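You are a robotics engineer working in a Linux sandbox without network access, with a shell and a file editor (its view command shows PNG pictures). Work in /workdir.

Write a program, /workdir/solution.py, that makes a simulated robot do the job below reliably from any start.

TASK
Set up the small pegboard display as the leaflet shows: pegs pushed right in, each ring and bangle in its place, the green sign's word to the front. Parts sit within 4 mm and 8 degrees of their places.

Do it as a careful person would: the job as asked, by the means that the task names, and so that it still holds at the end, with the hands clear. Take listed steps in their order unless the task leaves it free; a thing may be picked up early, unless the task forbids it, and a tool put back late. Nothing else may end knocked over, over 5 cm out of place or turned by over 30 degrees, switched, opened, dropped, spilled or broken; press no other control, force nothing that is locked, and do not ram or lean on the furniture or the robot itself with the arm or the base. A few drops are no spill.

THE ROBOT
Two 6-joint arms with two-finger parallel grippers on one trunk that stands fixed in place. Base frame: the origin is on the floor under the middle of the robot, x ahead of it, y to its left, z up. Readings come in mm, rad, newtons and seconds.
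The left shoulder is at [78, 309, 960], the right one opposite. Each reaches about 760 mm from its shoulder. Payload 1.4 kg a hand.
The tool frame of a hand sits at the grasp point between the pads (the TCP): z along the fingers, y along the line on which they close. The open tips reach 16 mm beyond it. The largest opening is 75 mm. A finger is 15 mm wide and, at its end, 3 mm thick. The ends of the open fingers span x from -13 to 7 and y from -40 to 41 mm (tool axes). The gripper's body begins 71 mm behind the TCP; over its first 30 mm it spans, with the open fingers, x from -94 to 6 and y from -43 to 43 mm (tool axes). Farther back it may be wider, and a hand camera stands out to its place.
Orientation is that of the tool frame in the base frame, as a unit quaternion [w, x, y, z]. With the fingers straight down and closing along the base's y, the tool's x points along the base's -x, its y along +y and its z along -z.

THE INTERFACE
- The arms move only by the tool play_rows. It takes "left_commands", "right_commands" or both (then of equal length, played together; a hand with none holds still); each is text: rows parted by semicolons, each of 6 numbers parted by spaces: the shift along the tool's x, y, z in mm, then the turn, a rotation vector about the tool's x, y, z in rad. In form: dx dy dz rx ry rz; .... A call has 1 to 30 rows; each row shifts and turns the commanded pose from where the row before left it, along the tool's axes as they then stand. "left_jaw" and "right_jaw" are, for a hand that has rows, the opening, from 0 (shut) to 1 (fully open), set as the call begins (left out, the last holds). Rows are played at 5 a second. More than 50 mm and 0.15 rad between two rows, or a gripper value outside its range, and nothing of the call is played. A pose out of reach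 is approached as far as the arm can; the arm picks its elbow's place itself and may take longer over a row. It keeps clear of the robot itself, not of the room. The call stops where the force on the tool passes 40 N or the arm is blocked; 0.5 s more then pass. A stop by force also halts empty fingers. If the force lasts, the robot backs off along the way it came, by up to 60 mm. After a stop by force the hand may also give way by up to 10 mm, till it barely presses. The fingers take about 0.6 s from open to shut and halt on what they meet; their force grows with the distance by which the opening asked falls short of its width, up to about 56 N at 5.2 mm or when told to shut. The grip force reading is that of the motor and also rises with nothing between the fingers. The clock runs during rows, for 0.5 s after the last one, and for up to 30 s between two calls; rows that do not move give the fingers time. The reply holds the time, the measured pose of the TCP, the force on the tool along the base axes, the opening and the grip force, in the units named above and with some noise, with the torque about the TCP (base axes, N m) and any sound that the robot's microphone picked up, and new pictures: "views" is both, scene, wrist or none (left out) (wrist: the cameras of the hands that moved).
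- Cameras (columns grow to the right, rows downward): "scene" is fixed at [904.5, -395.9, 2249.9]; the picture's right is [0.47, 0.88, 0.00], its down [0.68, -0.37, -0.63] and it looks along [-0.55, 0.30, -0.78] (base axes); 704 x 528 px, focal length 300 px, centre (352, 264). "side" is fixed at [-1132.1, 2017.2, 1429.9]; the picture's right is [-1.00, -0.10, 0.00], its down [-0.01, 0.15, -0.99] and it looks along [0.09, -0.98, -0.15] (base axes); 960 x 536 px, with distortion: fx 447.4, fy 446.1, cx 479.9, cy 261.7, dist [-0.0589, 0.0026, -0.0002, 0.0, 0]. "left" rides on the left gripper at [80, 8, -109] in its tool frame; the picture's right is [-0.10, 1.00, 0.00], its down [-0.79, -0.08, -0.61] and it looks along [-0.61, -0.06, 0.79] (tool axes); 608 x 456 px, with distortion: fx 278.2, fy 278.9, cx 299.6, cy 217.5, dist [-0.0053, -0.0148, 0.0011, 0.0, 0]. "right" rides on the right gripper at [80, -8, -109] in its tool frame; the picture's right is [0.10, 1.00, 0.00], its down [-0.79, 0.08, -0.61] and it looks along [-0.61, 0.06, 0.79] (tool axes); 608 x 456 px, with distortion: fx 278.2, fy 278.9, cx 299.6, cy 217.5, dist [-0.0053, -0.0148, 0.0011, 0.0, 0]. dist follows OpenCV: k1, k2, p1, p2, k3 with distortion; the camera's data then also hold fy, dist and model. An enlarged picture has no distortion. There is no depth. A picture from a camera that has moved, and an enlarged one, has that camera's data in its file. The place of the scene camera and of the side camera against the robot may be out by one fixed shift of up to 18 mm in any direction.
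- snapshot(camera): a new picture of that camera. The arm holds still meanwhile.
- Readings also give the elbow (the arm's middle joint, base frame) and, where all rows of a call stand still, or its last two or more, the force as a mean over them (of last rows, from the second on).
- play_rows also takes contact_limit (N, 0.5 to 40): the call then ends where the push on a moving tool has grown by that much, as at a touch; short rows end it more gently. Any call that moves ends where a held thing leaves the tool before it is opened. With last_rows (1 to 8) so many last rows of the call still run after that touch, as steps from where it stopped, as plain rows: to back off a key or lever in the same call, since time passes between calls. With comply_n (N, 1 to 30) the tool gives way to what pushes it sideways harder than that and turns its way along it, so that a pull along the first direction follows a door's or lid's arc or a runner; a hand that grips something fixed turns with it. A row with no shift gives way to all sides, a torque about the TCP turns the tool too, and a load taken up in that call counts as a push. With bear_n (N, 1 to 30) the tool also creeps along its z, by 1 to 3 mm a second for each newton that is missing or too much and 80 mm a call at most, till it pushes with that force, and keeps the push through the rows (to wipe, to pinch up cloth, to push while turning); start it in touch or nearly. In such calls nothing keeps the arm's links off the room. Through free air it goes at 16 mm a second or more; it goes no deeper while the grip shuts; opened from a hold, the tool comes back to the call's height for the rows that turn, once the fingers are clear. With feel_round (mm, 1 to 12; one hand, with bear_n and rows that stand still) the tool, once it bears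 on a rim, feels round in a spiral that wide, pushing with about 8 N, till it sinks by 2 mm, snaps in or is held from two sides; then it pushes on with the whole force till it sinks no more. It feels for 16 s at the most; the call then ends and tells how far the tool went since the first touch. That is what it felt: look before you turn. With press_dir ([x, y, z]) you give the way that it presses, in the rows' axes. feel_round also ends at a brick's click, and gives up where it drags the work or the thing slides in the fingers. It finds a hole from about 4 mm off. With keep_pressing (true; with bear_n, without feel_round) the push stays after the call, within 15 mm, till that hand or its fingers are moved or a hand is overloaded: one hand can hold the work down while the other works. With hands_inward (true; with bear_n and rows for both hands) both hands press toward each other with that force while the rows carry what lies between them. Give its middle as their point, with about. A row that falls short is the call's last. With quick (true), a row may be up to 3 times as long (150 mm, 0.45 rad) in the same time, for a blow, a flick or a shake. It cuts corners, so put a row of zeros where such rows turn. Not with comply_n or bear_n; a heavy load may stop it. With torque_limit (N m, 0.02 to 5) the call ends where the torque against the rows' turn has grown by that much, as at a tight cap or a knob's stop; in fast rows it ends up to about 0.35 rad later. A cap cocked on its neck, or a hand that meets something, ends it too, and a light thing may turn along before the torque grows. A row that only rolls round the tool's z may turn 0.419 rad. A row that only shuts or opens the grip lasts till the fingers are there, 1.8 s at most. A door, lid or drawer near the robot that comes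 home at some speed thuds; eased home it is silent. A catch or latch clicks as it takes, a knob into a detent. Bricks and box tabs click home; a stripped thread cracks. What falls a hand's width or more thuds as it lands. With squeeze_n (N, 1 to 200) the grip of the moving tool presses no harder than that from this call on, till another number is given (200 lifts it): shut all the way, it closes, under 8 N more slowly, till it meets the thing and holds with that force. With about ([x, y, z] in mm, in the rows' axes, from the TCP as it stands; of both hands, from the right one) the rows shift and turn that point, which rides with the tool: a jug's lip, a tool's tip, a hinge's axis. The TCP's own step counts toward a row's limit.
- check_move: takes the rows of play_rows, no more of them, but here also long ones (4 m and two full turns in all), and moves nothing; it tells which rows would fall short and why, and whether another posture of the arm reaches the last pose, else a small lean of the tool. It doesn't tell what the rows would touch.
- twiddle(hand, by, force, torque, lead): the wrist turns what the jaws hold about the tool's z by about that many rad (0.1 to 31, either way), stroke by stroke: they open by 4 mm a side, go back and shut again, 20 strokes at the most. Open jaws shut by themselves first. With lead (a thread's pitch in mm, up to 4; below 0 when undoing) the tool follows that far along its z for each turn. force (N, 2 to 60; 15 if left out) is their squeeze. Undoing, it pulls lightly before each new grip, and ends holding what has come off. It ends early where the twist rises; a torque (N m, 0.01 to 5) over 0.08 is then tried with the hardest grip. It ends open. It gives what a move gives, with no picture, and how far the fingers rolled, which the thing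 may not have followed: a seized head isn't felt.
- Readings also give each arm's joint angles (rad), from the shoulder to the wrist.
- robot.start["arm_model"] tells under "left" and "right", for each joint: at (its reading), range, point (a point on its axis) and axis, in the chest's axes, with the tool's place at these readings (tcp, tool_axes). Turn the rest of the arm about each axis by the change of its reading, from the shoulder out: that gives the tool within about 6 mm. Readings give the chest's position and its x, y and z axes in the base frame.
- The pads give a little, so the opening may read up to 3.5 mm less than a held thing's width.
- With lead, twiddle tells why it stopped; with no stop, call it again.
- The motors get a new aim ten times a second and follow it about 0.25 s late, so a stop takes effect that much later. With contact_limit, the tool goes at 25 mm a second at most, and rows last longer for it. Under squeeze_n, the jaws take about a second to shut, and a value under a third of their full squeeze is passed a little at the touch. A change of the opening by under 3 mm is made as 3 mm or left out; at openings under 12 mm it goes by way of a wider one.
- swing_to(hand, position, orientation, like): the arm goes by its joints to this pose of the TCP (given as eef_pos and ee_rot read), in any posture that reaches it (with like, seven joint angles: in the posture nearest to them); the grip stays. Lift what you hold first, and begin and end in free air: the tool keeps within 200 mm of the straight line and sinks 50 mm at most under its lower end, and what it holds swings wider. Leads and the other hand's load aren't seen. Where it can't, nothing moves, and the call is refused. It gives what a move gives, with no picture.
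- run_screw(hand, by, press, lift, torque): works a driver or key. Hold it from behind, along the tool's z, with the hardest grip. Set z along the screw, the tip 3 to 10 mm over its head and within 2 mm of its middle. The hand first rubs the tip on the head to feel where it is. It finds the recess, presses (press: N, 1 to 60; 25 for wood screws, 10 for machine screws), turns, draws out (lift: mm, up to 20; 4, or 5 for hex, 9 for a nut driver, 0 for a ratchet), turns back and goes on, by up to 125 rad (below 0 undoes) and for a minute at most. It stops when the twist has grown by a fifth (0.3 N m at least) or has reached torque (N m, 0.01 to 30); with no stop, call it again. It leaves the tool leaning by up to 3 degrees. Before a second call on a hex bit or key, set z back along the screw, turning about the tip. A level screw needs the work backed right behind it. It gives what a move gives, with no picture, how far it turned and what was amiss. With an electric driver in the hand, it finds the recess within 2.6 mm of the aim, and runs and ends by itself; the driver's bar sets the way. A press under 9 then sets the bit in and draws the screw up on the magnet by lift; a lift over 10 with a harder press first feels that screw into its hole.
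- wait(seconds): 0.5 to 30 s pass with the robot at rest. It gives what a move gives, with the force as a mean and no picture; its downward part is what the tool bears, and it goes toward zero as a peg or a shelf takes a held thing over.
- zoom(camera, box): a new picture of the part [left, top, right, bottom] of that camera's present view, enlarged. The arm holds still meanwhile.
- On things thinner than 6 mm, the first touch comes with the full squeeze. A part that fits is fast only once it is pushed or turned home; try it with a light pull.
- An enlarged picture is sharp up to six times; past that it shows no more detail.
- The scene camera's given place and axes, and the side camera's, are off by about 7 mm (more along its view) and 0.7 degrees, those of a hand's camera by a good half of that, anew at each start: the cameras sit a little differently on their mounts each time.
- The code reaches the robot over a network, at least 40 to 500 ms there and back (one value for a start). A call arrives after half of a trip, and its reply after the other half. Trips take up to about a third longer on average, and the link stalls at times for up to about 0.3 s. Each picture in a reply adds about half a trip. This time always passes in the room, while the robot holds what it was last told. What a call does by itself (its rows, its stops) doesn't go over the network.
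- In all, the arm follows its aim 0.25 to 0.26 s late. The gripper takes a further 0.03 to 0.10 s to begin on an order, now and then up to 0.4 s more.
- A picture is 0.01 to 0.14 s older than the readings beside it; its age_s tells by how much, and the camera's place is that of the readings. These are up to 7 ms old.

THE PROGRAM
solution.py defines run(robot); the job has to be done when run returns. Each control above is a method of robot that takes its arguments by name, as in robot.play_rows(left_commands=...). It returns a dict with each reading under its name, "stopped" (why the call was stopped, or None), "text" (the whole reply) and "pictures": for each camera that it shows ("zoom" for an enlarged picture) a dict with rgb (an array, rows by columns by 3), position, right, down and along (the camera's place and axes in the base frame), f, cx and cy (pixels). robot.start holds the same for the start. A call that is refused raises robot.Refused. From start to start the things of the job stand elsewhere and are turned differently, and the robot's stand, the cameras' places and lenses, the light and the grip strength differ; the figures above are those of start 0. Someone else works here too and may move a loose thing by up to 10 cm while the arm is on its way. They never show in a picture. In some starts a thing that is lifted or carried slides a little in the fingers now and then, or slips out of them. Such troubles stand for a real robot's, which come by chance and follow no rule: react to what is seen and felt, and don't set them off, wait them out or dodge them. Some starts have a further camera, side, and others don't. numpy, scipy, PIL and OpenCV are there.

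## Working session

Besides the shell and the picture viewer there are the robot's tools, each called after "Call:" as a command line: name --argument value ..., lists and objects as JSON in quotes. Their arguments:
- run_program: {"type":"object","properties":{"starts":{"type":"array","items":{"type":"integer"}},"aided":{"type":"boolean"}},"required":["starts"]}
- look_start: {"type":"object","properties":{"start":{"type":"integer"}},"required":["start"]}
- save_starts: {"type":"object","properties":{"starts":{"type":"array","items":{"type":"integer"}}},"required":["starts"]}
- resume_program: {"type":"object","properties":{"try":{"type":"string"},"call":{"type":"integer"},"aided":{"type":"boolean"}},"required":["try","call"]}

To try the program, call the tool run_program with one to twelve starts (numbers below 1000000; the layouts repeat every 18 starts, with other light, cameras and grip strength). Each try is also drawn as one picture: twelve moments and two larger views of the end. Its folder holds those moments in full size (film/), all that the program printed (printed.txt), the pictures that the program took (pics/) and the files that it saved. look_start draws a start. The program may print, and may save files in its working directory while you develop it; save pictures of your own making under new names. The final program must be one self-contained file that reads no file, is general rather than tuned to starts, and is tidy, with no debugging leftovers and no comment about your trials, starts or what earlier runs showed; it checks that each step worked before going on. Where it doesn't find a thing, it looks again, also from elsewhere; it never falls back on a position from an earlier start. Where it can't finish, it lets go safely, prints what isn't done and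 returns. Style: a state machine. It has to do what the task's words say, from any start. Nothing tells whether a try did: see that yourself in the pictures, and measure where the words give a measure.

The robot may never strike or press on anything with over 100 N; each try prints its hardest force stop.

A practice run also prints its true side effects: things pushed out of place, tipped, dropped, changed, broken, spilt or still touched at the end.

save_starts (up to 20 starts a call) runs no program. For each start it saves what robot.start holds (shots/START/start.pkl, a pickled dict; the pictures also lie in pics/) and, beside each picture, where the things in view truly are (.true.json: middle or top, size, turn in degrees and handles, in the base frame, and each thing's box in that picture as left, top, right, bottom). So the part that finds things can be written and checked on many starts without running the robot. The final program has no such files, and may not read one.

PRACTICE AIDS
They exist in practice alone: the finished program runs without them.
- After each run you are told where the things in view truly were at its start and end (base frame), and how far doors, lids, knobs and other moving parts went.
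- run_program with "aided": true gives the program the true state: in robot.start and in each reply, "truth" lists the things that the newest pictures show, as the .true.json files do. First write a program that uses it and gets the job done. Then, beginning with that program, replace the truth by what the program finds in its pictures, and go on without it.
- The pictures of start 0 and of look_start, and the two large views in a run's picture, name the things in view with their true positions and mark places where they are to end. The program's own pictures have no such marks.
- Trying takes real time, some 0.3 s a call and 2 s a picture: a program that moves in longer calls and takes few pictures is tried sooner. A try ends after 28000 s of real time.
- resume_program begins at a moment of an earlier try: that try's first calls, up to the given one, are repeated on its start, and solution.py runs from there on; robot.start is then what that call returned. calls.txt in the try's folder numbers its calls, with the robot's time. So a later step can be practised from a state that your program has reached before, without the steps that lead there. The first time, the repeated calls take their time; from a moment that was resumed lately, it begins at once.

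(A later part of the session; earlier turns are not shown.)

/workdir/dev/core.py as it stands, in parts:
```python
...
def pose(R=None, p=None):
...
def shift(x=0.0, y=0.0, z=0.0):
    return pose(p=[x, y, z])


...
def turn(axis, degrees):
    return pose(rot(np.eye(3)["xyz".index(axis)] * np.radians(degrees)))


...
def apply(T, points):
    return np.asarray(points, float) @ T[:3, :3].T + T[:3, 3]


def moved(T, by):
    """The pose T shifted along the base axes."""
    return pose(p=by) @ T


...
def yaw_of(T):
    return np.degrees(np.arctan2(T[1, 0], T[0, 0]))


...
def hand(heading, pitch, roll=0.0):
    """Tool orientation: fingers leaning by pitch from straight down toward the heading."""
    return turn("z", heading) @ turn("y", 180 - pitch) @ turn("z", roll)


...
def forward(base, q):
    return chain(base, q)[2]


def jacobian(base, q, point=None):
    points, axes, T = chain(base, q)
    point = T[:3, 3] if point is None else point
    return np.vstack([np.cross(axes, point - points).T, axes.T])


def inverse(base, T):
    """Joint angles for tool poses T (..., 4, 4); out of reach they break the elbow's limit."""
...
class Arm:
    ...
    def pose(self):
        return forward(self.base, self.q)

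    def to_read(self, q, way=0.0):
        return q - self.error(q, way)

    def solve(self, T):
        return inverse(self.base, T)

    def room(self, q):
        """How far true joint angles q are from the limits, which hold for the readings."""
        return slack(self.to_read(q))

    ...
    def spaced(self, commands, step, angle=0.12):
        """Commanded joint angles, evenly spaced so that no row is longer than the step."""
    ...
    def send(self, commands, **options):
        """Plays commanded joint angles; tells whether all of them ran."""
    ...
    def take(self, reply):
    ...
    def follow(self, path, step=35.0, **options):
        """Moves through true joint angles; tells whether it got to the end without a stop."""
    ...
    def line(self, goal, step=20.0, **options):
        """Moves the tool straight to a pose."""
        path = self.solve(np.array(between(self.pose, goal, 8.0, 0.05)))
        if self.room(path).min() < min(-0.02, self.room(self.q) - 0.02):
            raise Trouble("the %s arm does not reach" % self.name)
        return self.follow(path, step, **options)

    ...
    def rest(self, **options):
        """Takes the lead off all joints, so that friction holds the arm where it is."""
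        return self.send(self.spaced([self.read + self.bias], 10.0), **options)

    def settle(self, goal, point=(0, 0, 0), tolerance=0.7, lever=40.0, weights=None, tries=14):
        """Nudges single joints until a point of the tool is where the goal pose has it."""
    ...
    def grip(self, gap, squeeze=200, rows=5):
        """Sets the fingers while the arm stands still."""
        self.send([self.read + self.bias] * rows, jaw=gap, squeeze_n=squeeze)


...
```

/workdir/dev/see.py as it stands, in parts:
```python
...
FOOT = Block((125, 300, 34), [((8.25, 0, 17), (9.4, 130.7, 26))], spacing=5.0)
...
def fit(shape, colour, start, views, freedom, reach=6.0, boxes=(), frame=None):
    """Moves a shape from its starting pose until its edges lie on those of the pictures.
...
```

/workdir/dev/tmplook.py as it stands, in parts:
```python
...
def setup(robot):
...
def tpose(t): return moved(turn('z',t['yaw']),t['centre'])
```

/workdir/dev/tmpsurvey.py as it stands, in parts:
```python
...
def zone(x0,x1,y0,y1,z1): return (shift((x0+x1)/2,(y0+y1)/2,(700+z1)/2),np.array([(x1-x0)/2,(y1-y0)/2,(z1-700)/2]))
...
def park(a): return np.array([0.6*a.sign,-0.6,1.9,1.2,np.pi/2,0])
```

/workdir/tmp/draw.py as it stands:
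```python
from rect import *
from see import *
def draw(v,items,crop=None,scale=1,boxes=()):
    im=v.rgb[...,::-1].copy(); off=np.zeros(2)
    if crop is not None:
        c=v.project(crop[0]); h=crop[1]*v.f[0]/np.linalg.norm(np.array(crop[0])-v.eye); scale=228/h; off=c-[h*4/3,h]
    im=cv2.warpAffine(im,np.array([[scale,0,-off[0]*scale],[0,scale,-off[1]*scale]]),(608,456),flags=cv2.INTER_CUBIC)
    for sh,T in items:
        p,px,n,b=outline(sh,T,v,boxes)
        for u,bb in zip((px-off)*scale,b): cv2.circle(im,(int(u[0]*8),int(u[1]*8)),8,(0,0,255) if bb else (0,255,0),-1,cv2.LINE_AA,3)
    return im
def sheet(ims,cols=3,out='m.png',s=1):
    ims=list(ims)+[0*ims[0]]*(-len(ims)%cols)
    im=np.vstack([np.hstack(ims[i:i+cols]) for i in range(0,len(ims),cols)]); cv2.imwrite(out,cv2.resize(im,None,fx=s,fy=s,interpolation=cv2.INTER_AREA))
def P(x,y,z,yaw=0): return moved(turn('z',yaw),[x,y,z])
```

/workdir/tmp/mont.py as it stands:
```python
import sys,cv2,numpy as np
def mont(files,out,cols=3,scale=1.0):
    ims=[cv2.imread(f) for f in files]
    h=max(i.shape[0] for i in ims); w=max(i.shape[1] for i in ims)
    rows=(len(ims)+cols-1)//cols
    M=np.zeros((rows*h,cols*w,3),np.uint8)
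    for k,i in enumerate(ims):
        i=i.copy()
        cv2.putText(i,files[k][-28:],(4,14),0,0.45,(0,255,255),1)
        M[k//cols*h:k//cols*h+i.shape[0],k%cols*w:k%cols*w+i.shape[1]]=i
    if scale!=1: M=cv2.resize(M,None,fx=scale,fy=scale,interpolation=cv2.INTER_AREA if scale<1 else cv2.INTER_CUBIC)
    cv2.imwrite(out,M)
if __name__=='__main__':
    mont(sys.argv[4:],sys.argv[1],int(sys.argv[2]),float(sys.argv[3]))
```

View /workdir/tmp/m.png

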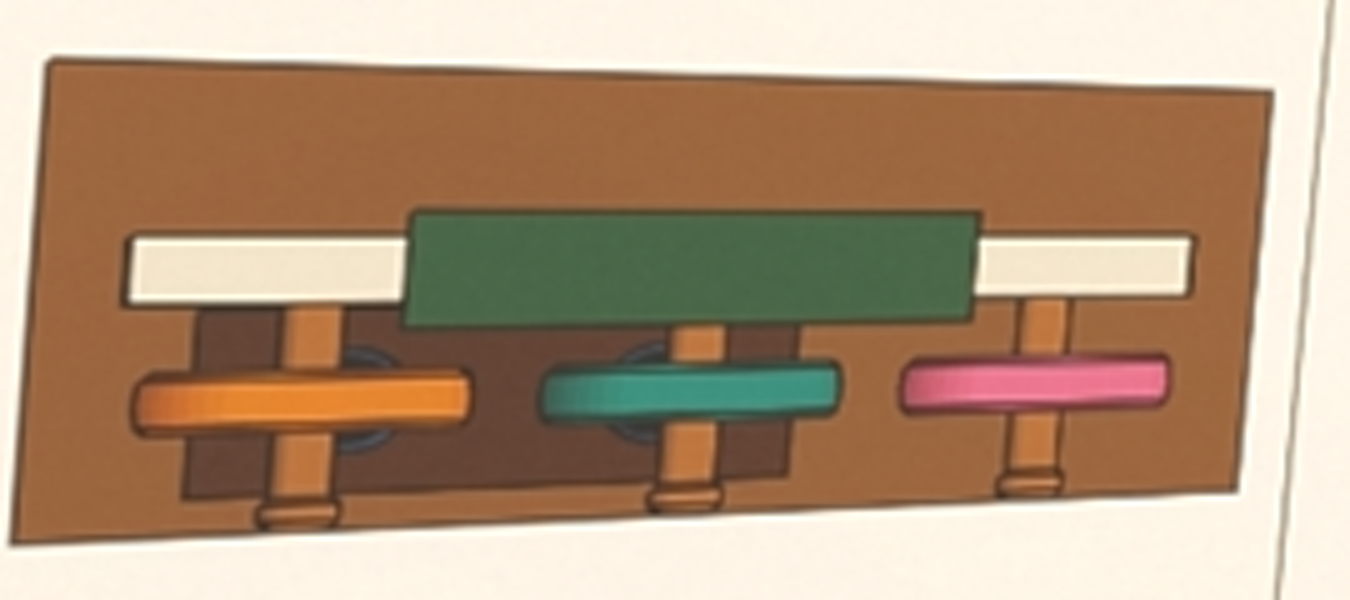

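View /workdir/runs/003_start8/pics/005_zoom.png

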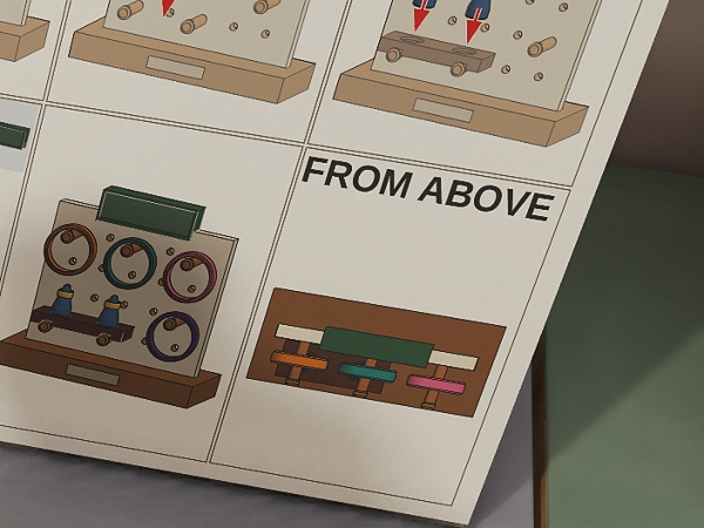

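```bash
cd /workdir; python - <<'E'
import cv2,numpy as np
H=cv2.getPerspectiveTransform(np.float32([(49,60),(1273,92),(1237,491),(11,543)]),np.float32([(-150,62.5),(150,62.5),(150,-62.5),(-150,-62.5)]))
P=dict(boardTL=(130,235),boardBL=(126,304),boardTR=(1192,237),boardBR=(1189,297),signTL=(412,213),signBL=(404,325),signTR=(981,213),signBR=(972,319),
 shelfTL=(198,309),shelfBL=(182,497),shelfBR=(788,476),or_top=(305,371),or_bot=(303,434),orL=(133,404),orR=(471,399),teal_t=(695,364),teal_b=(692,422),pink_t=(1040,356),pink_b=(1037,412),head1=(298,529),head1t=(298,499),head3=(1030,495),cone1t=(350,346),cone1b=(345,456))
for k,v in P.items(): print(k,cv2.perspectiveTransform(np.float32([[v]]),H)[0,0].round(1))
E
```

```text
boardTL [-130.6   17.4]
boardBL [-130.3   -0.7]
boardTR [130.1  17.2]
boardBR [130.8  -1.4]
signTL [-69.9  23.5]
signBL [-69.6  -7.1]
signTR [70.5 24.3]
signBR [70.6 -7.4]
shelfTL [-115.    -2.2]
shelfBL [-115.2  -52.2]
shelfBR [ 25.8 -52.5]
or_top [-90.8 -19.2]
or_bot [-90.1 -36.3]
orL [-127.1  -27.1]
orR [-52.9 -27.9]
teal_t [ -0.  -19.3]
teal_b [  0.5 -36. ]
pink_t [ 90.1 -18.9]
pink_b [ 90.6 -35.9]
head1 [-89.5 -62. ]
head1t [-90.1 -53.9]
head3 [ 90.7 -61. ]
cone1t [-81.3 -12.7]
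cone1b [-80.4 -42.6]
```

```bash
cd /workdir
cat > dev/rec.py <<'E'
"development only: logs calls and saves state"
import pickle, time, io, numpy as np
np.set_printoptions(precision=2,suppress=True,linewidth=200)
class Rec:
    def __init__(s,robot):
        s.robot=robot; s.start=robot.start; s.Refused=robot.Refused; s.log=[]; s.n=0; s.truth=robot.start.get('truth')
    def __getattr__(s,name):
        if name.startswith('__'): raise AttributeError(name)
        f=getattr(s.robot,name)
        def g(**kw):
            s.n+=1; r=f(**kw)
            if r.get('truth'): s.truth=r['truth']
            s.log.append(dict(n=s.n,name=name,kw=kw,r={k:v for k,v in r.items() if k!='pictures'}))
            return r
        return g
    def save(s): pickle.dump(s.log,open('log.pkl','wb'))
    def mark(s,tag,state):
        class P(pickle.Pickler):
            def persistent_id(self,o): return 'robot' if o is s else None
        with open('mark_%s.pkl'%tag,'wb') as f: P(f).dump((s.n,s.start,state))
        print('MARK',tag,s.n)
    def load(s,path):
        class U(pickle.Unpickler):
            def persistent_load(self,o): return s
        s.n,s.start,state=U(open(path,'rb')).load(); return state
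E
cat > solution.py <<'E'
import sys,re; sys.path.insert(0,'/workdir/dev')
from rec import *
from tmplook import *
def run(robot):
  robot=Rec(robot); T=robot.start['truth']; O={}
  def tr(n,k=0): return [t for t in T if t['name']==n][k]
  try:
    A,V=setup(robot); robot.mark('cal',(A,V))
    B=[zone(130,1200,-1000,1000,795),(tpose(tr('small pegboard')),np.array([140,25,125.]))]
    O['touch']=[]
    for h,P,hd,pt in(('right',[470,-250],10,0),('right',[480,-250],10,40),('left',[445,130],-30,0)):
        a=A[h]; a.grip(0); top=774 if h=='left' else 740
        if h=='left': A['right'].go(park(A['right']),B)
        G=moved(hand(hd,pt),P+[top+90]); a.go(G,B); a.line(moved(G,[0,0,-60])); n=robot.n; print('settle',a.settle(moved(G,[0,0,-60]),tolerance=1),robot.n-n)
        ok=a.line(moved(G,[0,0,-90]),step=3,contact_limit=5); txt=a.reply['text']; print(txt)
        tip=apply(a.pose,[[6,0,16],[-7,0,16]])[:,2].min(); print(h,pt,ok,a.reply['stopped'],'tip',round(tip,1),a.force)
        rows=[]; q0=a.read
        for dz in(0,0,4,8,12,16,20,30,10,0):
            ok=a.send([inverse(a.base,moved(forward(a.base,q0),[0,0,-dz]))]*4); rows.append((dz,a.read,inverse(a.base,a.command),a.force,a.reply[h+'_wrist_torque'],apply(a.pose,[[6,0,16],[-7,0,16]])[:,2].min()))
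            print(dz,ok,(rows[-1][2]-a.read)*1000,a.force,np.array(rows[-1][4]),round(rows[-1][5],2),a.pose[:3,3])
        O['touch'].append((h,txt,rows)); a.line(G); a.rest(); print('after',(inverse(a.base,a.command)-a.read)*1000,a.bias*1000,(a.q-a.solve(G))*1000)
  finally:
    robot.save(); pickle.dump(O,open('O.pkl','wb'))
E
```

```text
(no output)
```

Call:
run_program --starts '[8]' --aided true

```text
start 8: the program ran to its end; ended at 276 s after 155 calls; force stops 0; side effects: none; picture: runs/014_start8/film.png
truly, at the start (base frame, mm): display foot middle [494.0, 85.0, 757.0], turned -93.0 degrees; small pegboard middle [355.0, 362.0, 866.0], turned -5.0 degrees; display peg middle [305.0, 160.0, 759.0], turned -72.0 degrees; display peg middle [317.0, 124.0, 759.0], turned -72.0 degrees; display peg middle [329.0, 90.0, 759.0], turned -72.0 degrees; display peg middle [340.0, 55.0, 759.0], turned -72.0 degrees; display peg middle [351.0, 21.0, 759.0], turned -72.0 degrees; display peg middle [363.0, -13.0, 759.0], turned -72.0 degrees; ring shelf middle [312.0, 242.0, 748.0], turned -12.0 degrees; ring cone middle [610.0, 55.0, 764.0], turned -52.0 degrees; wide band ring middle [570.0, -138.0, 744.0], turned -96.0 degrees; ring cone middle [594.0, -12.0, 764.0], turned -1.0 degrees; wide band ring middle [482.0, -111.0, 744.0], turned 74.0 degrees; resin bangle middle [360.0, -230.0, 748.0], turned -83.0 degrees; resin bangle middle [264.0, -113.0, 748.0], turned -82.0 degrees; resin bangle middle [243.0, -214.0, 748.0], turned -97.0 degrees
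truly, at the end (base frame, mm): display foot middle [494.0, 85.0, 757.0], turned -93.0 degrees; small pegboard middle [355.0, 362.0, 866.0], turned -5.0 degrees; display peg middle [305.0, 160.0, 759.0], turned -72.0 degrees; display peg middle [317.0, 124.0, 759.0], turned -72.0 degrees; display peg middle [329.0, 90.0, 759.0], turned -72.0 degrees; display peg middle [340.0, 55.0, 759.0], turned -72.0 degrees; display peg middle [351.0, 21.0, 759.0], turned -72.0 degrees; display peg middle [363.0, -13.0, 759.0], turned -72.0 degrees; ring shelf middle [312.0, 242.0, 748.0], turned -12.0 degrees; ring cone middle [610.0, 55.0, 764.0], turned -52.0 degrees; wide band ring middle [570.0, -138.0, 744.0], turned -96.0 degrees; ring cone middle [594.0, -12.0, 764.0], turned -1.0 degrees; wide band ring middle [482.0, -111.0, 744.0], turned 74.0 degrees; resin bangle middle [360.0, -230.0, 748.0], turned -83.0 degrees; resin bangle middle [264.0, -113.0, 748.0], turned -82.0 degrees; resin bangle middle [243.0, -214.0, 748.0], turned -97.0 degrees
.24 -3.71]
settle 0.7934200384272615 4
clock: 256.8
left_eef_pos: [437.2, 146.0, 808.9]
left_ee_rot: [-0.029, 0.293, 0.956, 0.009]
left_force: [4.5, -1.2, -0.8]
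left_wrist_torque: [-0.01, 0.1, 0.0]
left_finger_gap: 0.0
left_gripper_force: 36.7
left_joint angles: [0.412, 0.894, 0.0, 1.237, 1.07, 1.583, -0.183]
left_elbow: [267.0, 209.9, 1125.0]
right_eef_pos: [222.3, -411.3, 1083.6]
right_ee_rot: [0.287, 0.267, 0.915, -0.096]
right_force: [0.1, 0.4, 1.4]
right_wrist_torque: [-0.01, 0.0, 0.03]
right_finger_gap: 0.0
right_gripper_force: 40.9
right_joint angles: [-0.585, -0.581, 0.0, 1.876, 1.232, 1.585, -0.019]
right_elbow: [-43.9, -231.0, 1180.9]
left joints allow a turn about the tool's z of: [1.92, -2.269]
chest position: [-0.0, -0.0, 960.0]
chest axes: [[1.0, 0.0, 0.0], [0.0, 1.0, 0.0], [0.0, 0.0, 1.0]]
head pan, tilt: [0.218, 1.086]
stopped in row 4 (left hand): the force on the tool changed by as much as was asked; the commanded pose now lies on the row's line, as far along as the tool got
left 0 False stopped in row 4 (left hand): the force on the tool changed by as much as was asked; the commanded pose now lies on the row's line, as far along as the tool got tip 787.4 [ 4.5 -1.2 -0.8]
0 True [-0.17 -1.33  1.32 -1.5  -1.99 -0.09] [-2.13  1.37 -0.2 ] [ 0.   -0.02 -0.04] 787.37 [445.21 130.3  803.37]
0 True [-0.03 -1.34  1.36 -1.47 -2.05 -0.04] [-1.96  1.53 -0.34] [-0.05 -0.02 -0.01] 787.38 [445.22 130.26 803.38]
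4 True [  0.23   4.26   7.46 -11.08  -1.56   0.06] [-1.06  0.81  1.19] [ 0.05  0.04 -0.07] 787.28 [445.57 130.07 803.29]
8 True [ 0.13 10.63 11.72 -9.48 -1.66  0.01] [ 0.34 -0.16  1.64] [0.05 0.06 0.02] 786.45 [447.84 129.04 802.53]
12 True [-0.21 12.11 10.15 -6.63 -2.01 -0.13] [ 1.47 -0.3   1.54] [ 0.    0.04 -0.01] 783.11 [448.45 128.78 799.21]
16 True [-0.4  13.14  9.4  -6.73 -1.95 -0.21] [0.16 0.   1.94] [ 0.    0.06 -0.01] 779.4 [448.44 128.85 795.5 ]
20 True [ 0.13 13.4   9.66 -7.86 -2.13 -0.02] [-0.08  0.35  1.86] [ 0.03  0.05 -0.03] 775.6 [448.31 128.75 791.7 ]
30 True [  0.04  24.73  12.96 -19.68  -2.04  -0.05] [-1.17  0.83  5.51] [-0.06 -0.07  0.01] 771.28 [448.69 128.61 787.39]
10 True [-0.1  -7.96 -7.78 12.06 -1.56 -0.07] [-0.45  0.47 -1.31] [ 0.   -0.05  0.02] 772.94 [444.75 130.52 788.94]
0 True [ -0.36 -22.54  -8.79  18.01  -1.76  -0.32] [ 0.2  -0.1  -2.46] [-0.03 -0.05  0.  ] 776.69 [444.01 130.88 792.75]
after [-3.03 -8.55 -1.9   5.75  2.46  0.88] [-7.21 -8.45 -1.17  2.59  1.86  1.39] [-10.45  -0.6    6.06 -12.92  -1.16   1.58]
```

```bash
cd /workdir; grep -v -E '^(clock|left_|right_|chest|head)' runs/014_start8/printed.txt | head -50
```

```text
MARK cal 100
settle 0.38026014280857895 0
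right joints allow a turn about the tool's z of: [2.094, -1.92]
stopped in row 5 (right hand): the force on the tool changed by as much as was asked; the commanded pose now lies on the row's line, as far along as the tool got
right 0 False stopped in row 5 (right hand): the force on the tool changed by as much as was asked; the commanded pose now lies on the row's line, as far along as the tool got tip 749.1 [-2.1 -1.  -0.3]
0 True [ 0.04  0.2  -0.33  1.65 -0.03  0.01] [-1.83 -0.29 -0.44] [ 0.04 -0.01  0.02] 749.02 [ 470.71 -249.92  765.04]
0 True [ 0.04  0.2  -0.33  1.65 -0.03  0.01] [-1.4  -0.27 -0.12] [ 0.01 -0.01 -0.01] 749.02 [ 470.71 -249.92  765.04]
4 True [ 0.23  6.79  3.48 -8.78 -0.11  0.08] [-1.32 -0.28  0.34] [0.04 0.04 0.01] 748.77 [ 470.81 -249.98  764.79]
8 True [  0.14  14.05   6.02 -14.29  -0.11   0.04] [-0.08 -0.23  1.61] [-0.02  0.1   0.03] 748.37 [ 471.83 -249.82  764.37]
12 True [ -0.15  18.24   8.6  -12.83  -0.62  -0.08] [-0.68 -0.36  1.91] [0.   0.09 0.02] 746.38 [ 473.94 -249.54  762.43]
16 True [  0.13  17.57   9.35 -13.92  -0.71   0.02] [-0.81 -0.16  1.92] [-0.02  0.08  0.02] 742.33 [ 473.96 -249.64  758.38]
20 True [ -0.21  19.2    7.64 -13.94  -0.59  -0.1 ] [ 0.41 -0.26  1.65] [0.01 0.08 0.03] 738.67 [ 473.74 -249.53  754.72]
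30 True [  0.15  36.42   9.5  -31.81  -0.72   0.03] [-1.86 -0.39  7.18] [ 0.08 -0.11  0.  ] 736.58 [ 473.95 -249.64  752.64]
10 True [ 0.47 -2.92  0.41 11.68 -0.27  0.15] [ 0.9   0.08 -1.18] [ 0.04 -0.04  0.03] 737.34 [ 473.03 -249.78  753.38]
0 True [ -0.03 -20.79  -5.12  11.77  -0.39  -0.  ] [ 1.31 -0.04 -2.58] [ 0.02 -0.07  0.05] 739.1 [ 467.52 -250.35  755.22]
after [-0.53 -4.63 -0.57  4.25  4.08 -1.51] [-0.6  -4.49 -0.47  1.04  5.61 -1.53] [-0.33  6.03  6.6  -6.95  2.5  -0.51]
settle 0.6423411716308465 2
right joints allow a turn about the tool's z of: [2.094, -1.92]
stopped in row 10 (right hand): the force on the tool changed by as much as was asked; the commanded pose now lies on the row's line, as far along as the tool got
right 40 False stopped in row 10 (right hand): the force on the tool changed by as much as was asked; the commanded pose now lies on the row's line, as far along as the tool got tip 736.9 [ 0.8  1.1 -0.2]
0 True [-1.32  0.47 -0.96  0.51 -0.77 -0.08] [ 1.46 -0.31 -0.27] [0.03 0.01 0.01] 736.91 [ 480.31 -249.65  752.98]
0 True [-1.32  0.47 -0.96  0.51 -0.77 -0.08] [ 1.12 -0.37 -0.21] [0.01 0.01 0.  ] 736.91 [ 480.31 -249.65  752.98]
4 True [ -1.34  14.22  -0.9  -13.66  -0.76  -0.08] [ 0.44 -0.62  1.74] [-0.03  0.12  0.03] 736.78 [ 480.22 -249.65  752.86]
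8 True [ -1.34  27.84  -1.4  -25.65  -0.77  -0.02] [-1.65 -0.9   6.04] [0.04 0.16 0.02] 736.74 [ 480.38 -249.64  752.81]
12 True [ -1.32  40.48  -1.66 -37.6   -0.77  -0.02] [-4.69 -1.48 10.51] [0.01 0.14 0.05] 736.35 [ 480.49 -249.63  752.42]
16 True [ -1.3   54.48  -2.1  -51.24  -0.78  -0.01] [-6.69 -1.8  13.76] [-0.02  0.15  0.06] 736.25 [ 480.5  -249.64  752.32]
20 True [ -1.3   67.54  -3.04 -62.96  -0.77  -0.02] [-9.7  -2.1  18.46] [0.03 0.12 0.06] 735.9 [ 480.58 -249.63  751.97]
30 True [ -0.98 101.94  -6.53 -93.41  -0.84   0.07] [-17.28  -3.09  29.49] [-0.05  0.11  0.01] 735.32 [ 480.67 -249.73  751.39]
10 True [ -0.87  33.37  -3.23 -27.47  -0.88   0.11] [-6.04 -1.42 10.22] [-0.01  0.01  0.03] 736.1 [ 480.39 -249.8   752.16]
0 True [-1.02 -0.14 -3.41  6.57 -0.85  0.06] [-0.86 -0.59  0.06] [ 0.02 -0.1   0.03] 736.53 [ 480.41 -249.74  752.59]
after [-1.14 -1.31 -2.42 -5.18  5.17 -1.8 ] [-1.29 -0.14 -3.27 -3.77  5.21 -1.81] [ 0.65  2.87 11.88 -2.54  3.24 -3.71]
settle 0.7934200384272615 4
left joints allow a turn about the tool's z of: [1.92, -2.269]
stopped in row 4 (left hand): the force on the tool changed by as much as was asked; the commanded pose now lies on the row's line, as far along as the tool got
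left 0 False stopped in row 4 (left hand): the force on the tool changed by as much as was asked; the commanded pose now lies on the row's line, as far along as the tool got tip 787.4 [ 4.5 -1.2 -0.8]
0 True [-0.17 -1.33  1.32 -1.5  -1.99 -0.09] [-2.13  1.37 -0.2 ] [ 0.   -0.02 -0.04] 787.37 [445.21 130.3  803.37]
0 True [-0.03 -1.34  1.36 -1.47 -2.05 -0.04] [-1.96  1.53 -0.34] [-0.05 -0.02 -0.01] 787.38 [445.22 130.26 803.38]
4 True [  0.23   4.26   7.46 -11.08  -1.56   0.06] [-1.06  0.81  1.19] [ 0.05  0.04 -0.07] 787.28 [445.57 130.07 803.29]
8 True [ 0.13 10.63 11.72 -9.48 -1.66  0.01] [ 0.34 -0.16  1.64] [0.05 0.06 0.02] 786.45 [447.84 129.04 802.53]
12 True [-0.21 12.11 10.15 -6.63 -2.01 -0.13] [ 1.47 -0.3   1.54] [ 0.    0.04 -0.01] 783.11 [448.45 128.78 799.21]
16 True [-0.4  13.14  9.4  -6.73 -1.95 -0.21] [0.16 0.   1.94] [ 0.    0.06 -0.01] 779.4 [448.44 128.85 795.5 ]
20 True [ 0.13 13.4   9.66 -7.86 -2.13 -0.02] [-0.08  0.35  1.86] [ 0.03  0.05 -0.03] 775.6 [448.31 128.75 791.7 ]
30 True [  0.04  24.73  12.96 -19.68  -2.04  -0.05] [-1.17  0.83  5.51] [-0.06 -0.07  0.01] 771.28 [448.69 128.61 787.39]
10 True [-0.1  -7.96 -7.78 12.06 -1.56 -0.07] [-0.45  0.47 -1.31] [ 0.   -0.05  0.02] 772.94 [444.75 130.52 788.94]
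0 True [ -0.36 -22.54  -8.79  18.01  -1.76  -0.32] [ 0.2  -0.1  -2.46] [-0.03 -0.05  0.  ] 776.69 [444.01 130.88 792.75]
after [-3.03 -8.55 -1.9   5.75  2.46  0.88] [-7.21 -8.45 -1.17  2.59  1.86  1.39] [-10.45  -0.6    6.06 -12.92  -1.16   1.58]
```

```bash
cd /workdir/tmp; cat > kp2.py <<'E'
from ld import *
run='../runs/014_start8'
O=pickle.load(open(run+'/O.pkl','rb'))
for h,txt,rows in O['touch']:
    base=np.array([60,300 if h=='left' else -300,960.])
    L=[];Tq=[]
    for dz,q,c,F,M,tip in rows:
        J=jacobian(base,q); tau=-(J[:3].T@F/1000+J[3:].T@np.array(M)); L.append(c-q);Tq.append(tau)
        print(h,dz,((c-q)*1000).round(1),tau)
    L=np.array(L);Tq=np.array(Tq)
    print([np.polyfit(L[:,j],Tq[:,j],1).round(2) for j in range(6)])
A,V,D,P,N=load(run)
h,e=np.histogram(P[:,2],np.arange(728,790,2)); print(' ',dict(zip(e.tolist(),h.tolist())))
E
python kp2.py; cat kp.py | head -30
```

```text
right 0 [ 0.   0.2 -0.3  1.7 -0.   0. ] [-0.01 -0.51 -0.71 -0.41  0.03  0.02]
right 0 [ 0.   0.2 -0.3  1.7 -0.   0. ] [ 0.04 -0.31 -0.51 -0.32 -0.   -0.01]
right 4 [ 0.2  6.8  3.5 -8.8 -0.1  0.1] [ 0.03 -0.16 -0.44 -0.37  0.03  0.01]
right 8 [  0.1  14.1   6.  -14.3  -0.1   0. ] [ 0.06  0.5   0.14 -0.21 -0.04  0.04]
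right 12 [ -0.1  18.2   8.6 -12.8  -0.6  -0.1] [ 0.09  0.52 -0.   -0.35 -0.03  0.03]
right 16 [  0.1  17.6   9.4 -13.9  -0.7   0. ] [-0.    0.51 -0.03 -0.37 -0.02  0.02]
right 20 [ -0.2  19.2   7.6 -13.9  -0.6  -0.1] [ 0.1   0.64  0.34 -0.07 -0.03  0.04]
right 30 [  0.1  36.4   9.5 -31.8  -0.7   0. ] [ 0.05  2.55  0.71 -0.68  0.03 -0.  ]
right 10 [ 0.5 -2.9  0.4 11.7 -0.3  0.2] [-0.01 -0.23  0.16  0.32  0.03  0.04]
right 0 [ -0.  -20.8  -5.1  11.8  -0.4  -0. ] [ 0.04 -0.66  0.09  0.52 -0.03  0.07]
[array([-142.36,    0.05]), array([53.16, -0.19]), array([40.4 , -0.18]), array([20.4 , -0.05]), array([30.38,  0.01]), array([-47.32,   0.03])]
right 0 [-1.3  0.5 -1.   0.5 -0.8 -0.1] [ 0.2   0.18  0.53  0.27 -0.06  0.02]
right 0 [-1.3  0.5 -1.   0.5 -0.8 -0.1] [ 0.22  0.13  0.39  0.2  -0.08  0.02]
right 4 [ -1.3  14.2  -0.9 -13.7  -0.8  -0.1] [ 0.25  0.65  0.47  0.16 -0.1   0.06]
right 8 [ -1.3  27.8  -1.4 -25.6  -0.8  -0. ] [ 0.26  1.89  0.61  0.17 -0.03 -0.  ]
right 12 [ -1.3  40.5  -1.7 -37.6  -0.8  -0. ] [ 0.29  3.05  0.42  0.05 -0.04  0.04]
right 16 [ -1.3  54.5  -2.1 -51.2  -0.8  -0. ] [ 0.3   3.9   0.35 -0.02 -0.05  0.06]
right 20 [ -1.3  67.5  -3.  -63.   -0.8  -0. ] [ 0.25  5.18  0.27 -0.09  0.02  0.02]
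right 30 [ -1.  101.9  -6.5 -93.4  -0.8   0.1] [ 0.27  7.97 -0.27 -0.44 -0.02  0.01]
right 10 [ -0.9  33.4  -3.2 -27.5  -0.9   0.1] [ 0.21  2.77 -0.1  -0.14 -0.04  0.04]
right 0 [-1.  -0.1 -3.4  6.6 -0.8  0.1] [ 0.17 -0.07 -0.28 -0.09 -0.05  0.04]
[array([-89.6 ,   0.13]), array([77.54, -0.08]), array([161.83,   0.63]), array([4.87, 0.15]), array([-125.4 ,   -0.14]), array([5.63, 0.03])]
left 0 [-0.2 -1.3  1.3 -1.5 -2.  -0.1] [-0.15 -0.44 -0.81 -0.56  0.07 -0.04]
left 0 [-0.  -1.3  1.4 -1.5 -2.  -0. ] [-0.26 -0.46 -0.79 -0.51  0.06 -0.02]
left 4 [  0.2   4.3   7.5 -11.1  -1.6   0.1] [-0.07  0.21 -0.25 -0.43  0.1  -0.07]
left 8 [ 0.1 10.6 11.7 -9.5 -1.7  0. ] [-0.01  0.62  0.35 -0.08  0.04  0.02]
left 12 [-0.2 12.1 10.1 -6.6 -2.  -0.1] [-0.1   0.79  0.72  0.23  0.05 -0.04]
left 16 [-0.4 13.1  9.4 -6.7 -1.9 -0.2] [-0.01  0.73  0.35 -0.12  0.01 -0.02]
left 20 [ 0.1 13.4  9.7 -7.9 -2.1 -0. ] [-0.09  0.63  0.21 -0.21  0.07 -0.04]
left 30 [  0.   24.7  13.  -19.7  -2.   -0.1] [-0.14  2.01  0.63 -0.54  0.07  0.01]
left 10 [-0.1 -8.  -7.8 12.1 -1.6 -0.1] [-0.13 -0.56 -0.38 -0.02  0.05  0.02]
left 0 [ -0.4 -22.5  -8.8  18.   -1.8  -0.3] [ 0.01 -0.85 -0.3   0.26 -0.03 -0.  ]
[array([-90.49,  -0.1 ]), array([60.54, -0.  ]), array([49.43, -0.26]), array([14.73, -0.15]), array([-25.09,   0.  ]), array([-66.94,  -0.02])]
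  {728: 2, 730: 1, 732: 3, 734: 9, 736: 8, 738: 17, 740: 15, 742: 15, 744: 12, 746: 10, 748: 16, 750: 28, 752: 19, 754: 40, 756: 58, 758: 13, 760: 17, 762: 18, 764: 15, 766: 19, 768: 27, 770: 9, 772: 21, 774: 12, 776: 14, 778: 9, 780: 15, 782: 21, 784: 25, 786: 13}
import sys; sys.path.insert(0,'/workdir/dev')
from base import *
L=pickle.load(open(sys.argv[1]+'/log.pkl','rb'))
st=L[0]['r']; h='right'; K=Kin(st,h)
E=[];Tq=[]
for l in L[2:]:
    q=np.array(l['r'][h+'_joint angles'])[J]
    E.append(K.ik(l['cmd'][h],q)[0]-q)
    Jc=K.jac(q)[1]; Jc[:3]/=1000
    Tq.append(Jc.T@np.r_[l['r'][h+'_force'],l['r'][h+'_wrist_torque']])
E=np.array(E);Tq=np.array(Tq)
for j in range(6):
    a=np.polyfit(E[:,j],Tq[:,j],1); print(j,a,np.std(Tq[:,j]-np.polyval(a,E[:,j])),np.std(Tq[:,j]),np.corrcoef(E[:,j],Tq[:,j])[0,1])
print(Tq[20:40]); print(L[30]['r']['text'])
```

```bash
cd /workdir
cat > solution.py <<'E'
import sys,re; sys.path.insert(0,'/workdir/dev')
from rec import *
from tmplook import *
from see import *
def run(robot):
  robot=Rec(robot); A,V=robot.load('/workdir/runs/014_start8/mark_cal.pkl'); T=robot.start['truth']; O={}
  def tr(n,k=0): return [t for t in T if t['name']==n][k]
  try:
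    B=[zone(130,1200,-1000,1000,795),(tpose(tr('small pegboard')),np.array([140,25,125.]))]
    a=A['right']; a.grip(0)
    G=moved(hand(10,0,50),[470,-250,830]); a.go(G,B); a.line(moved(G,[0,0,-77])); q0=a.read
    K=np.array([80,80,80,8,8,8.]); J=jacobian(a.base,q0); d=J[:3].T@[0,0,-25]/1000/K; rows=[]
    a.send(a.spaced([q0+d],5)); 
    for j in range(6):
        for s in (1,-1,0):
            e=np.eye(6)[j]*s*(0.012,0.025,0.02,0.1,0.12,0.06)[j]
            a.send(list(a.spaced([q0+d+e],5))+[q0+d+e]*2); a.take(robot.wait(seconds=3)); rows.append((a.read,inverse(a.base,a.command),a.force,a.reply['right_wrist_torque']))
    print(a.reply['text']); O['kp']=rows
    a.send(a.spaced([a.read],5)); a.line(G); a.go(park(a),B)
    f=fit(FOOT,None,moved(turn('z',-3),[494,85,754]),V,(10,10,5,1,1,3),10); print(f.pose[:3,3],yaw_of(f.pose),f.support); F=f.pose
    a=A['left']; a.grip(75)
    G=F@shift(-32,0,12)@hand(-90,0); G=max([G,G@turn('z',180)],key=lambda g:a.room(a.solve(g))); print(a.solve(G))
    a.go(moved(G,[0,0,80]),B); a.line(moved(G,[0,0,25])); print(a.settle(moved(G,[0,0,25]),tolerance=1.5)); a.line(G); a.grip(0,rows=8); print('gap',a.gap,a.reply['left_gripper_force'])
    for dz in (10,20,30,45,60,80):
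        a.send(a.spaced([a.to_read(a.solve(moved(G,[0,0,dz])))],5)); a.take(robot.wait(seconds=1)); print(dz,a.pose[:3,3]-G[:3,3],a.force,a.reply['left_wrist_torque'],(inverse(a.base,a.command)-a.read)*1000,a.gap)
    robot.snapshot(camera='left')
    a.bias=inverse(a.base,a.command)-a.read
    a.line(moved(G,[0,0,70])); q=a.q.copy(); q[5]-=np.sign(q[5])*np.radians(100); a.follow([q]); robot.snapshot(camera='left')
    a.take(robot.wait(seconds=1)); print(a.pose[:3,3]-G[:3,3],a.force,a.reply['left_wrist_torque'])
    a.line(moved(a.pose,[0,-60,0])); a.line(moved(a.pose,[0,0,-50])); a.bias*=0; a.rest(); a.grip(75); a.line(moved(a.pose,[0,0,80]))
  finally:
    robot.save(); pickle.dump(O,open('O.pkl','wb'))
E
```

```text
(no output)
```

Call:
resume_program --try "014_start8" --call 100 --aided true

```text
start 8: the program crashed; ended at 341 s after 66 calls; force stops 0; side effects: none; picture: runs/015_start8/film.png
truly, at the start (base frame, mm): display foot middle [494.0, 85.0, 757.0], turned -93.0 degrees; small pegboard middle [355.0, 362.0, 866.0], turned -5.0 degrees; display peg middle [305.0, 160.0, 759.0], turned -72.0 degrees; display peg middle [317.0, 124.0, 759.0], turned -72.0 degrees; display peg middle [329.0, 90.0, 759.0], turned -72.0 degrees; display peg middle [340.0, 55.0, 759.0], turned -72.0 degrees; display peg middle [351.0, 21.0, 759.0], turned -72.0 degrees; display peg middle [363.0, -13.0, 759.0], turned -72.0 degrees; ring shelf middle [312.0, 242.0, 748.0], turned -12.0 degrees; ring cone middle [610.0, 55.0, 764.0], turned -52.0 degrees; wide band ring middle [570.0, -138.0, 744.0], turned -96.0 degrees; ring cone middle [594.0, -12.0, 764.0], turned -1.0 degrees; wide band ring middle [482.0, -111.0, 744.0], turned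 74.0 degrees; resin bangle middle [360.0, -230.0, 748.0], turned -83.0 degrees; resin bangle middle [264.0, -113.0, 748.0], turned -82.0 degrees; resin bangle middle [243.0, -214.0, 748.0], turned -97.0 degrees
truly, at the end (base frame, mm): display foot middle [520.0, 107.0, 757.0], turned -92.0 degrees; small pegboard middle [355.0, 362.0, 866.0], turned -5.0 degrees; display peg middle [305.0, 160.0, 759.0], turned -72.0 degrees; display peg middle [317.0, 124.0, 759.0], turned -72.0 degrees; display peg middle [329.0, 90.0, 759.0], turned -72.0 degrees; display peg middle [340.0, 55.0, 759.0], turned -72.0 degrees; display peg middle [351.0, 21.0, 759.0], turned -72.0 degrees; display peg middle [363.0, -13.0, 759.0], turned -72.0 degrees; ring shelf middle [312.0, 242.0, 748.0], turned -12.0 degrees; ring cone middle [610.0, 55.0, 764.0], turned -52.0 degrees; wide band ring middle [570.0, -138.0, 744.0], turned -96.0 degrees; ring cone middle [594.0, -12.0, 764.0], turned -1.0 degrees; wide band ring middle [482.0, -111.0, 744.0], turned 74.0 degrees; resin bangle middle [360.0, -230.0, 748.0], turned -83.0 degrees; resin bangle middle [264.0, -113.0, 748.0], turned -82.0 degrees; resin bangle middle [243.0, -214.0, 748.0], turned -97.0 degrees
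clock: 285.2
left_eef_pos: [223.3, 411.7, 1086.0]
left_ee_rot: [0.309, -0.283, 0.903, 0.094]
left_force: [1.1, 0.1, -0.3]
left_mean force: [0.56, -0.3, -0.18]
left_wrist_torque: [0.04, -0.04, 0.03]
left_finger_gap: 75.0
left_gripper_force: 0.2
left_joint angles: [-0.602, -0.614, 0.0, 1.895, 1.201, 1.571, 0.005]
left_elbow: [-49.0, 224.8, 1175.9]
right_eef_pos: [463.8, -244.2, 753.3]
right_ee_rot: [-0.013, 0.316, 0.949, -0.002]
right_force: [-0.4, -0.1, 24.6]
right_mean force: [-1.24, -0.18, 24.89]
right_wrist_torque: [0.13, -0.02, 0.07]
right_finger_gap: 0.0
right_gripper_force: 36.7
right_joint angles: [0.065, 0.915, 0.0, 1.431, 0.822, 1.566, 0.709]
right_elbow: [289.1, -285.0, 1121.0]
chest position: [-0.6, 0.2, 960.0]
chest axes: [[1.0, 0.0, 0.0004], [0.0, 1.0, -0.0002], [-0.0004, 0.0002, 1.0]]
head pan, tilt: [0.218, 1.086]
[505.07  75.33 754.69] -3.3415895173436865 0.6981995277449823
[-0.57  1.08  1.05  1.03  1.58  1.06]
0.7150562078684312
gap 0.0 39.1
10 [ 0.32  0.49 19.62] [-0.34  0.06  3.3 ] [-0.01, 0.01, -0.01] [  1.06  18.04   5.77 -19.54   3.72   0.41] 0.0
20 [ 0.69  0.12 20.09] [-1.86  1.23  0.22] [0.02, -0.02, 0.02] [ 0.99  3.27 -5.29  6.45  3.    0.46] 0.0
30 [-0.66  0.89 22.89] [-1.21  0.87 -1.45] [-0.04, -0.1, -0.01] [  1.25 -10.7  -10.1   13.7    2.83   0.54] 0.0
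45 [-1.6   1.55 32.93] [ 0.51 -0.37 -2.  ] [-0.01, -0.09, -0.01] [  1.07 -23.92  -4.59  10.14   2.8    0.05] 0.0
60 [-1.33  1.59 47.46] [ 0.97 -0.78 -1.85] [0.0, -0.08, 0.01] [  0.24 -22.48  -9.27  13.98   2.82   0.56] 0.0
80 [-0.82  1.2  68.77] [ 1.45 -0.98 -1.74] [-0.01, -0.09, -0.03] [  0.81 -19.3   -9.66  12.87   3.22   0.01] 0.0
[-45.02 -52.36  82.57] [ 5.12 -2.57  0.1 ] [0.03, 0.01, -0.04]
Traceback (most recent call last):
  File "solution.py", line 30, in run
    a.line(moved(a.pose,[0,-60,0])); a.line(moved(a.pose,[0,0,-50])); a.bias*=0; a.rest(); a.grip(75); a.line(moved(a.pose,[0,0,80]))
    ~~~~~~^^^^^^^^^^^^^^^^^^^^^^^^^
  File "/workdir/dev/core.py", line 407, in line
    raise Trouble("the %s arm does not reach" % self.name)
core.Trouble: the left arm does not reach
```

```bash
cd /workdir/tmp; cat > t2.py <<'E'
from draw import *
A,V,D,Pt,N=load('../runs/014_start8')
f=fit(FOOT,None,moved(turn('z',-3),[494,85,754]),V,(10,10,5,1,1,3),10); print(f.pose[:3,3],yaw_of(f.pose),f.support)
sheet([draw(V[i],[(FOOT,f.pose)],([494,85,760],190)) for i in(1,2,4,14,15,18)],s=0.8)
O=pickle.load(open('../runs/015_start8/O.pkl','rb')); base=np.array([60,-300,960.]);L=[];Tq=[]
for q,c,F,M in O['kp']:
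    J=jacobian(base,q); tau=-(J[:3].T@F/1000+J[3:].T@np.array(M)); L.append(c-q);Tq.append(tau); print(((c-q)*1000).round(1),tau)
L=np.array(L);Tq=np.array(Tq)
print([np.polyfit(L[:,j],Tq[:,j],1).round(2) for j in range(6)])
E
python t2.py; ls ../runs/015_start8/pics
```

```text
[505.07  75.33 754.69] -3.3415895173436865 0.6981995277449823
[   6.4  117.4   50.9 -113.8   87.     1.1] [ 0.56  9.68  4.84 -0.67  0.71 -0.01]
[ -11.4  116.4   52.8 -116.1   86.7    1.2] [-0.64  8.81  3.13 -1.73  0.98  0.09]
[  -1.3  117.3   50.3 -112.2   87.3    1.4] [-0.15  8.84  3.26 -1.6   0.83  0.09]
[  -1.9  138.6   54.5 -119.    87.     1.1] [ 0.02 10.77  4.83 -1.21  0.9   0.02]
[  -0.4   94.6   47.8 -110.8   88.6    1.6] [-0.11  7.85  3.55 -0.89  0.72  0.  ]
[  -1.9  116.6   51.1 -114.    87.1    1.2] [-0.07  9.08  3.72 -1.34  0.82  0.07]
[  -2.4  120.4   63.9 -109.    87.1    1. ] [ 0.06  9.96  4.95 -0.69  0.83 -0.02]
[  -1.1  107.6   47.5 -129.4   86.8    1.1] [-0.27  8.02  2.36 -2.02  0.81  0.16]
[  -1.2  112.3   59.7 -122.7   87.1    1.1] [ 0.06  9.6   4.71 -0.76  0.84 -0.06]
[ -0.4 112.4  59.4 -26.1  87.2   1.4] [-0.17  8.84  4.56 -0.41  0.81 -0.02]
[  -1.8  116.4   51.8 -210.2   87.2    3.1] [-0.13  9.42  2.99 -2.25  0.88  0.11]
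[  -1.6  116.7   51.4 -113.9   87.1    3.2] [-0.08  8.91  3.32 -1.58  0.83  0.09]
[ -15.7  115.3   59.4 -122.8  164.    -1.7] [-1.52  9.04  3.09 -1.86  1.47 -0.01]
[   9.   114.2   50.5 -111.4    8.6    8.2] [ 0.87  9.01  3.42 -1.43  0.24  0.11]
[   2.   113.9   54.6 -116.3  102.7    3.6] [ 0.04  9.17  3.68 -1.34  0.88  0.06]
[   1.7  116.2   50.9 -118.1   93.3   21.3] [ 0.18  9.51  4.24 -1.07  0.82  0.14]
[  -2.3  114.1   54.7 -111.2   96.2  -14.9] [-0.09  8.97  3.54 -1.44  0.89 -0.05]
[  -0.4  114.    54.7 -114.    94.1   20.6] [-0.07  9.39  3.98 -1.26  0.84  0.13]
[array([83.83,  0.03]), array([70.54,  1.03]), array([91.79, -1.14]), array([10.56, -0.08]), array([7.79, 0.14]), array([5.44, 0.03])]
199_left.json
199_left.png
203_left.json
203_left.png
```

View /workdir/tmp/m.png

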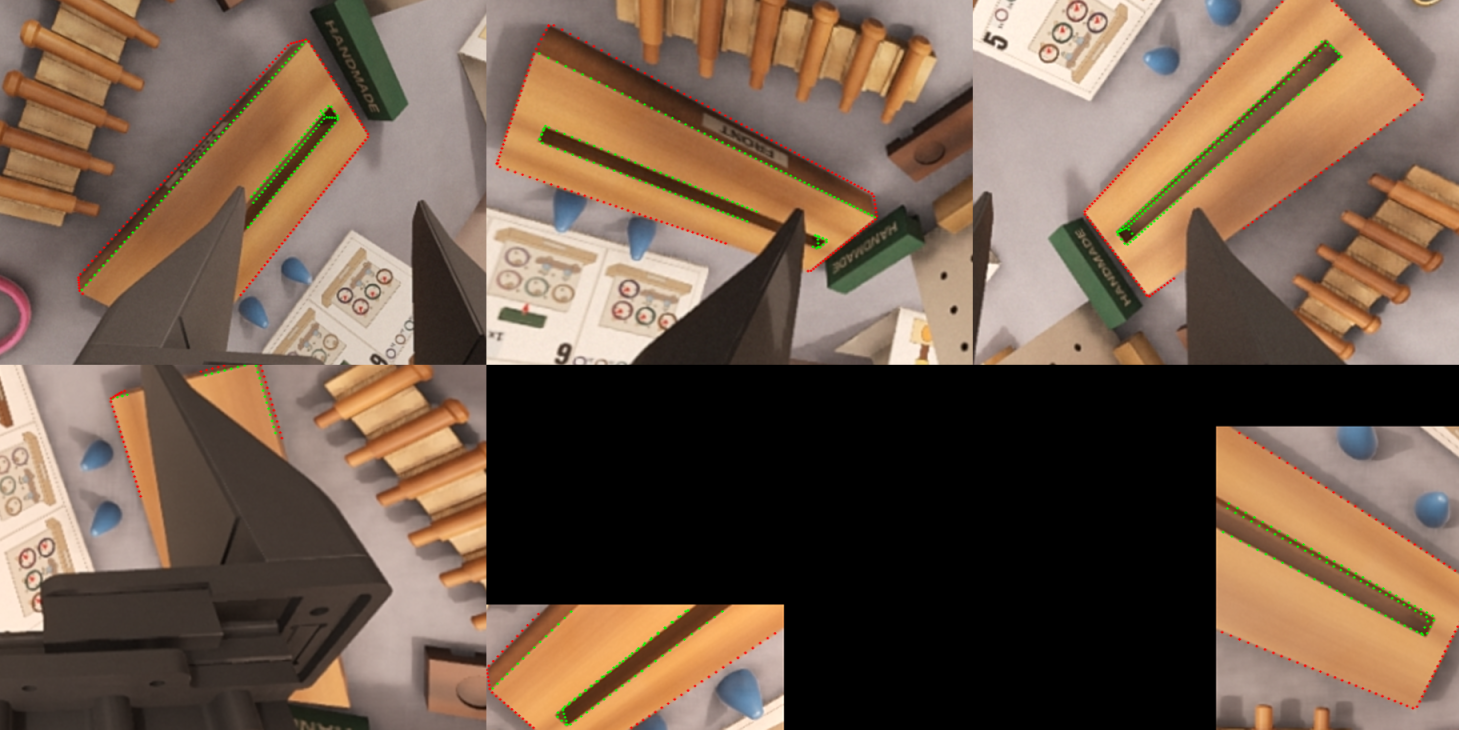

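```bash
cd /workdir; python tmp/mont.py tmp/m.png 2 1 runs/015_start8/pics/199_left.png runs/015_start8/pics/203_left.png; ls runs/015_start8/film; tail -32 runs/015_start8/calls.txt | cut -c1-150
```

```text
00_0s.png
01_23s.png
02_47s.png
03_64s.png
04_88s.png
05_106s.png
06_134s.png
07_160s.png
08_204s.png
09_242s.png
10_303s.png
11_341s.png
135 270.8 s play_rows
136 274.6 s wait
137 276.2 s play_rows
138 280.0 s wait
139 281.4 s play_rows
140 285.2 s wait
141 289.2 s play_rows
142 291.6 s play_rows
143 295.2 s play_rows
144 297.3 s play_rows
145 303.0 s play_rows
146 305.0 s play_rows
147 306.1 s play_rows
148 307.3 s play_rows
149 309.7 s play_rows
150 310.9 s play_rows
151 312.6 s wait
152 314.6 s play_rows
153 316.4 s wait
154 318.6 s play_rows
155 320.4 s wait
156 322.6 s play_rows
157 324.5 s wait
158 326.7 s play_rows
159 328.6 s wait
160 331.1 s play_rows
161 332.9 s wait
162 333.1 s snapshot
163 334.3 s play_rows
164 338.8 s play_rows
165 339.0 s snapshot
166 340.9 s wait
```

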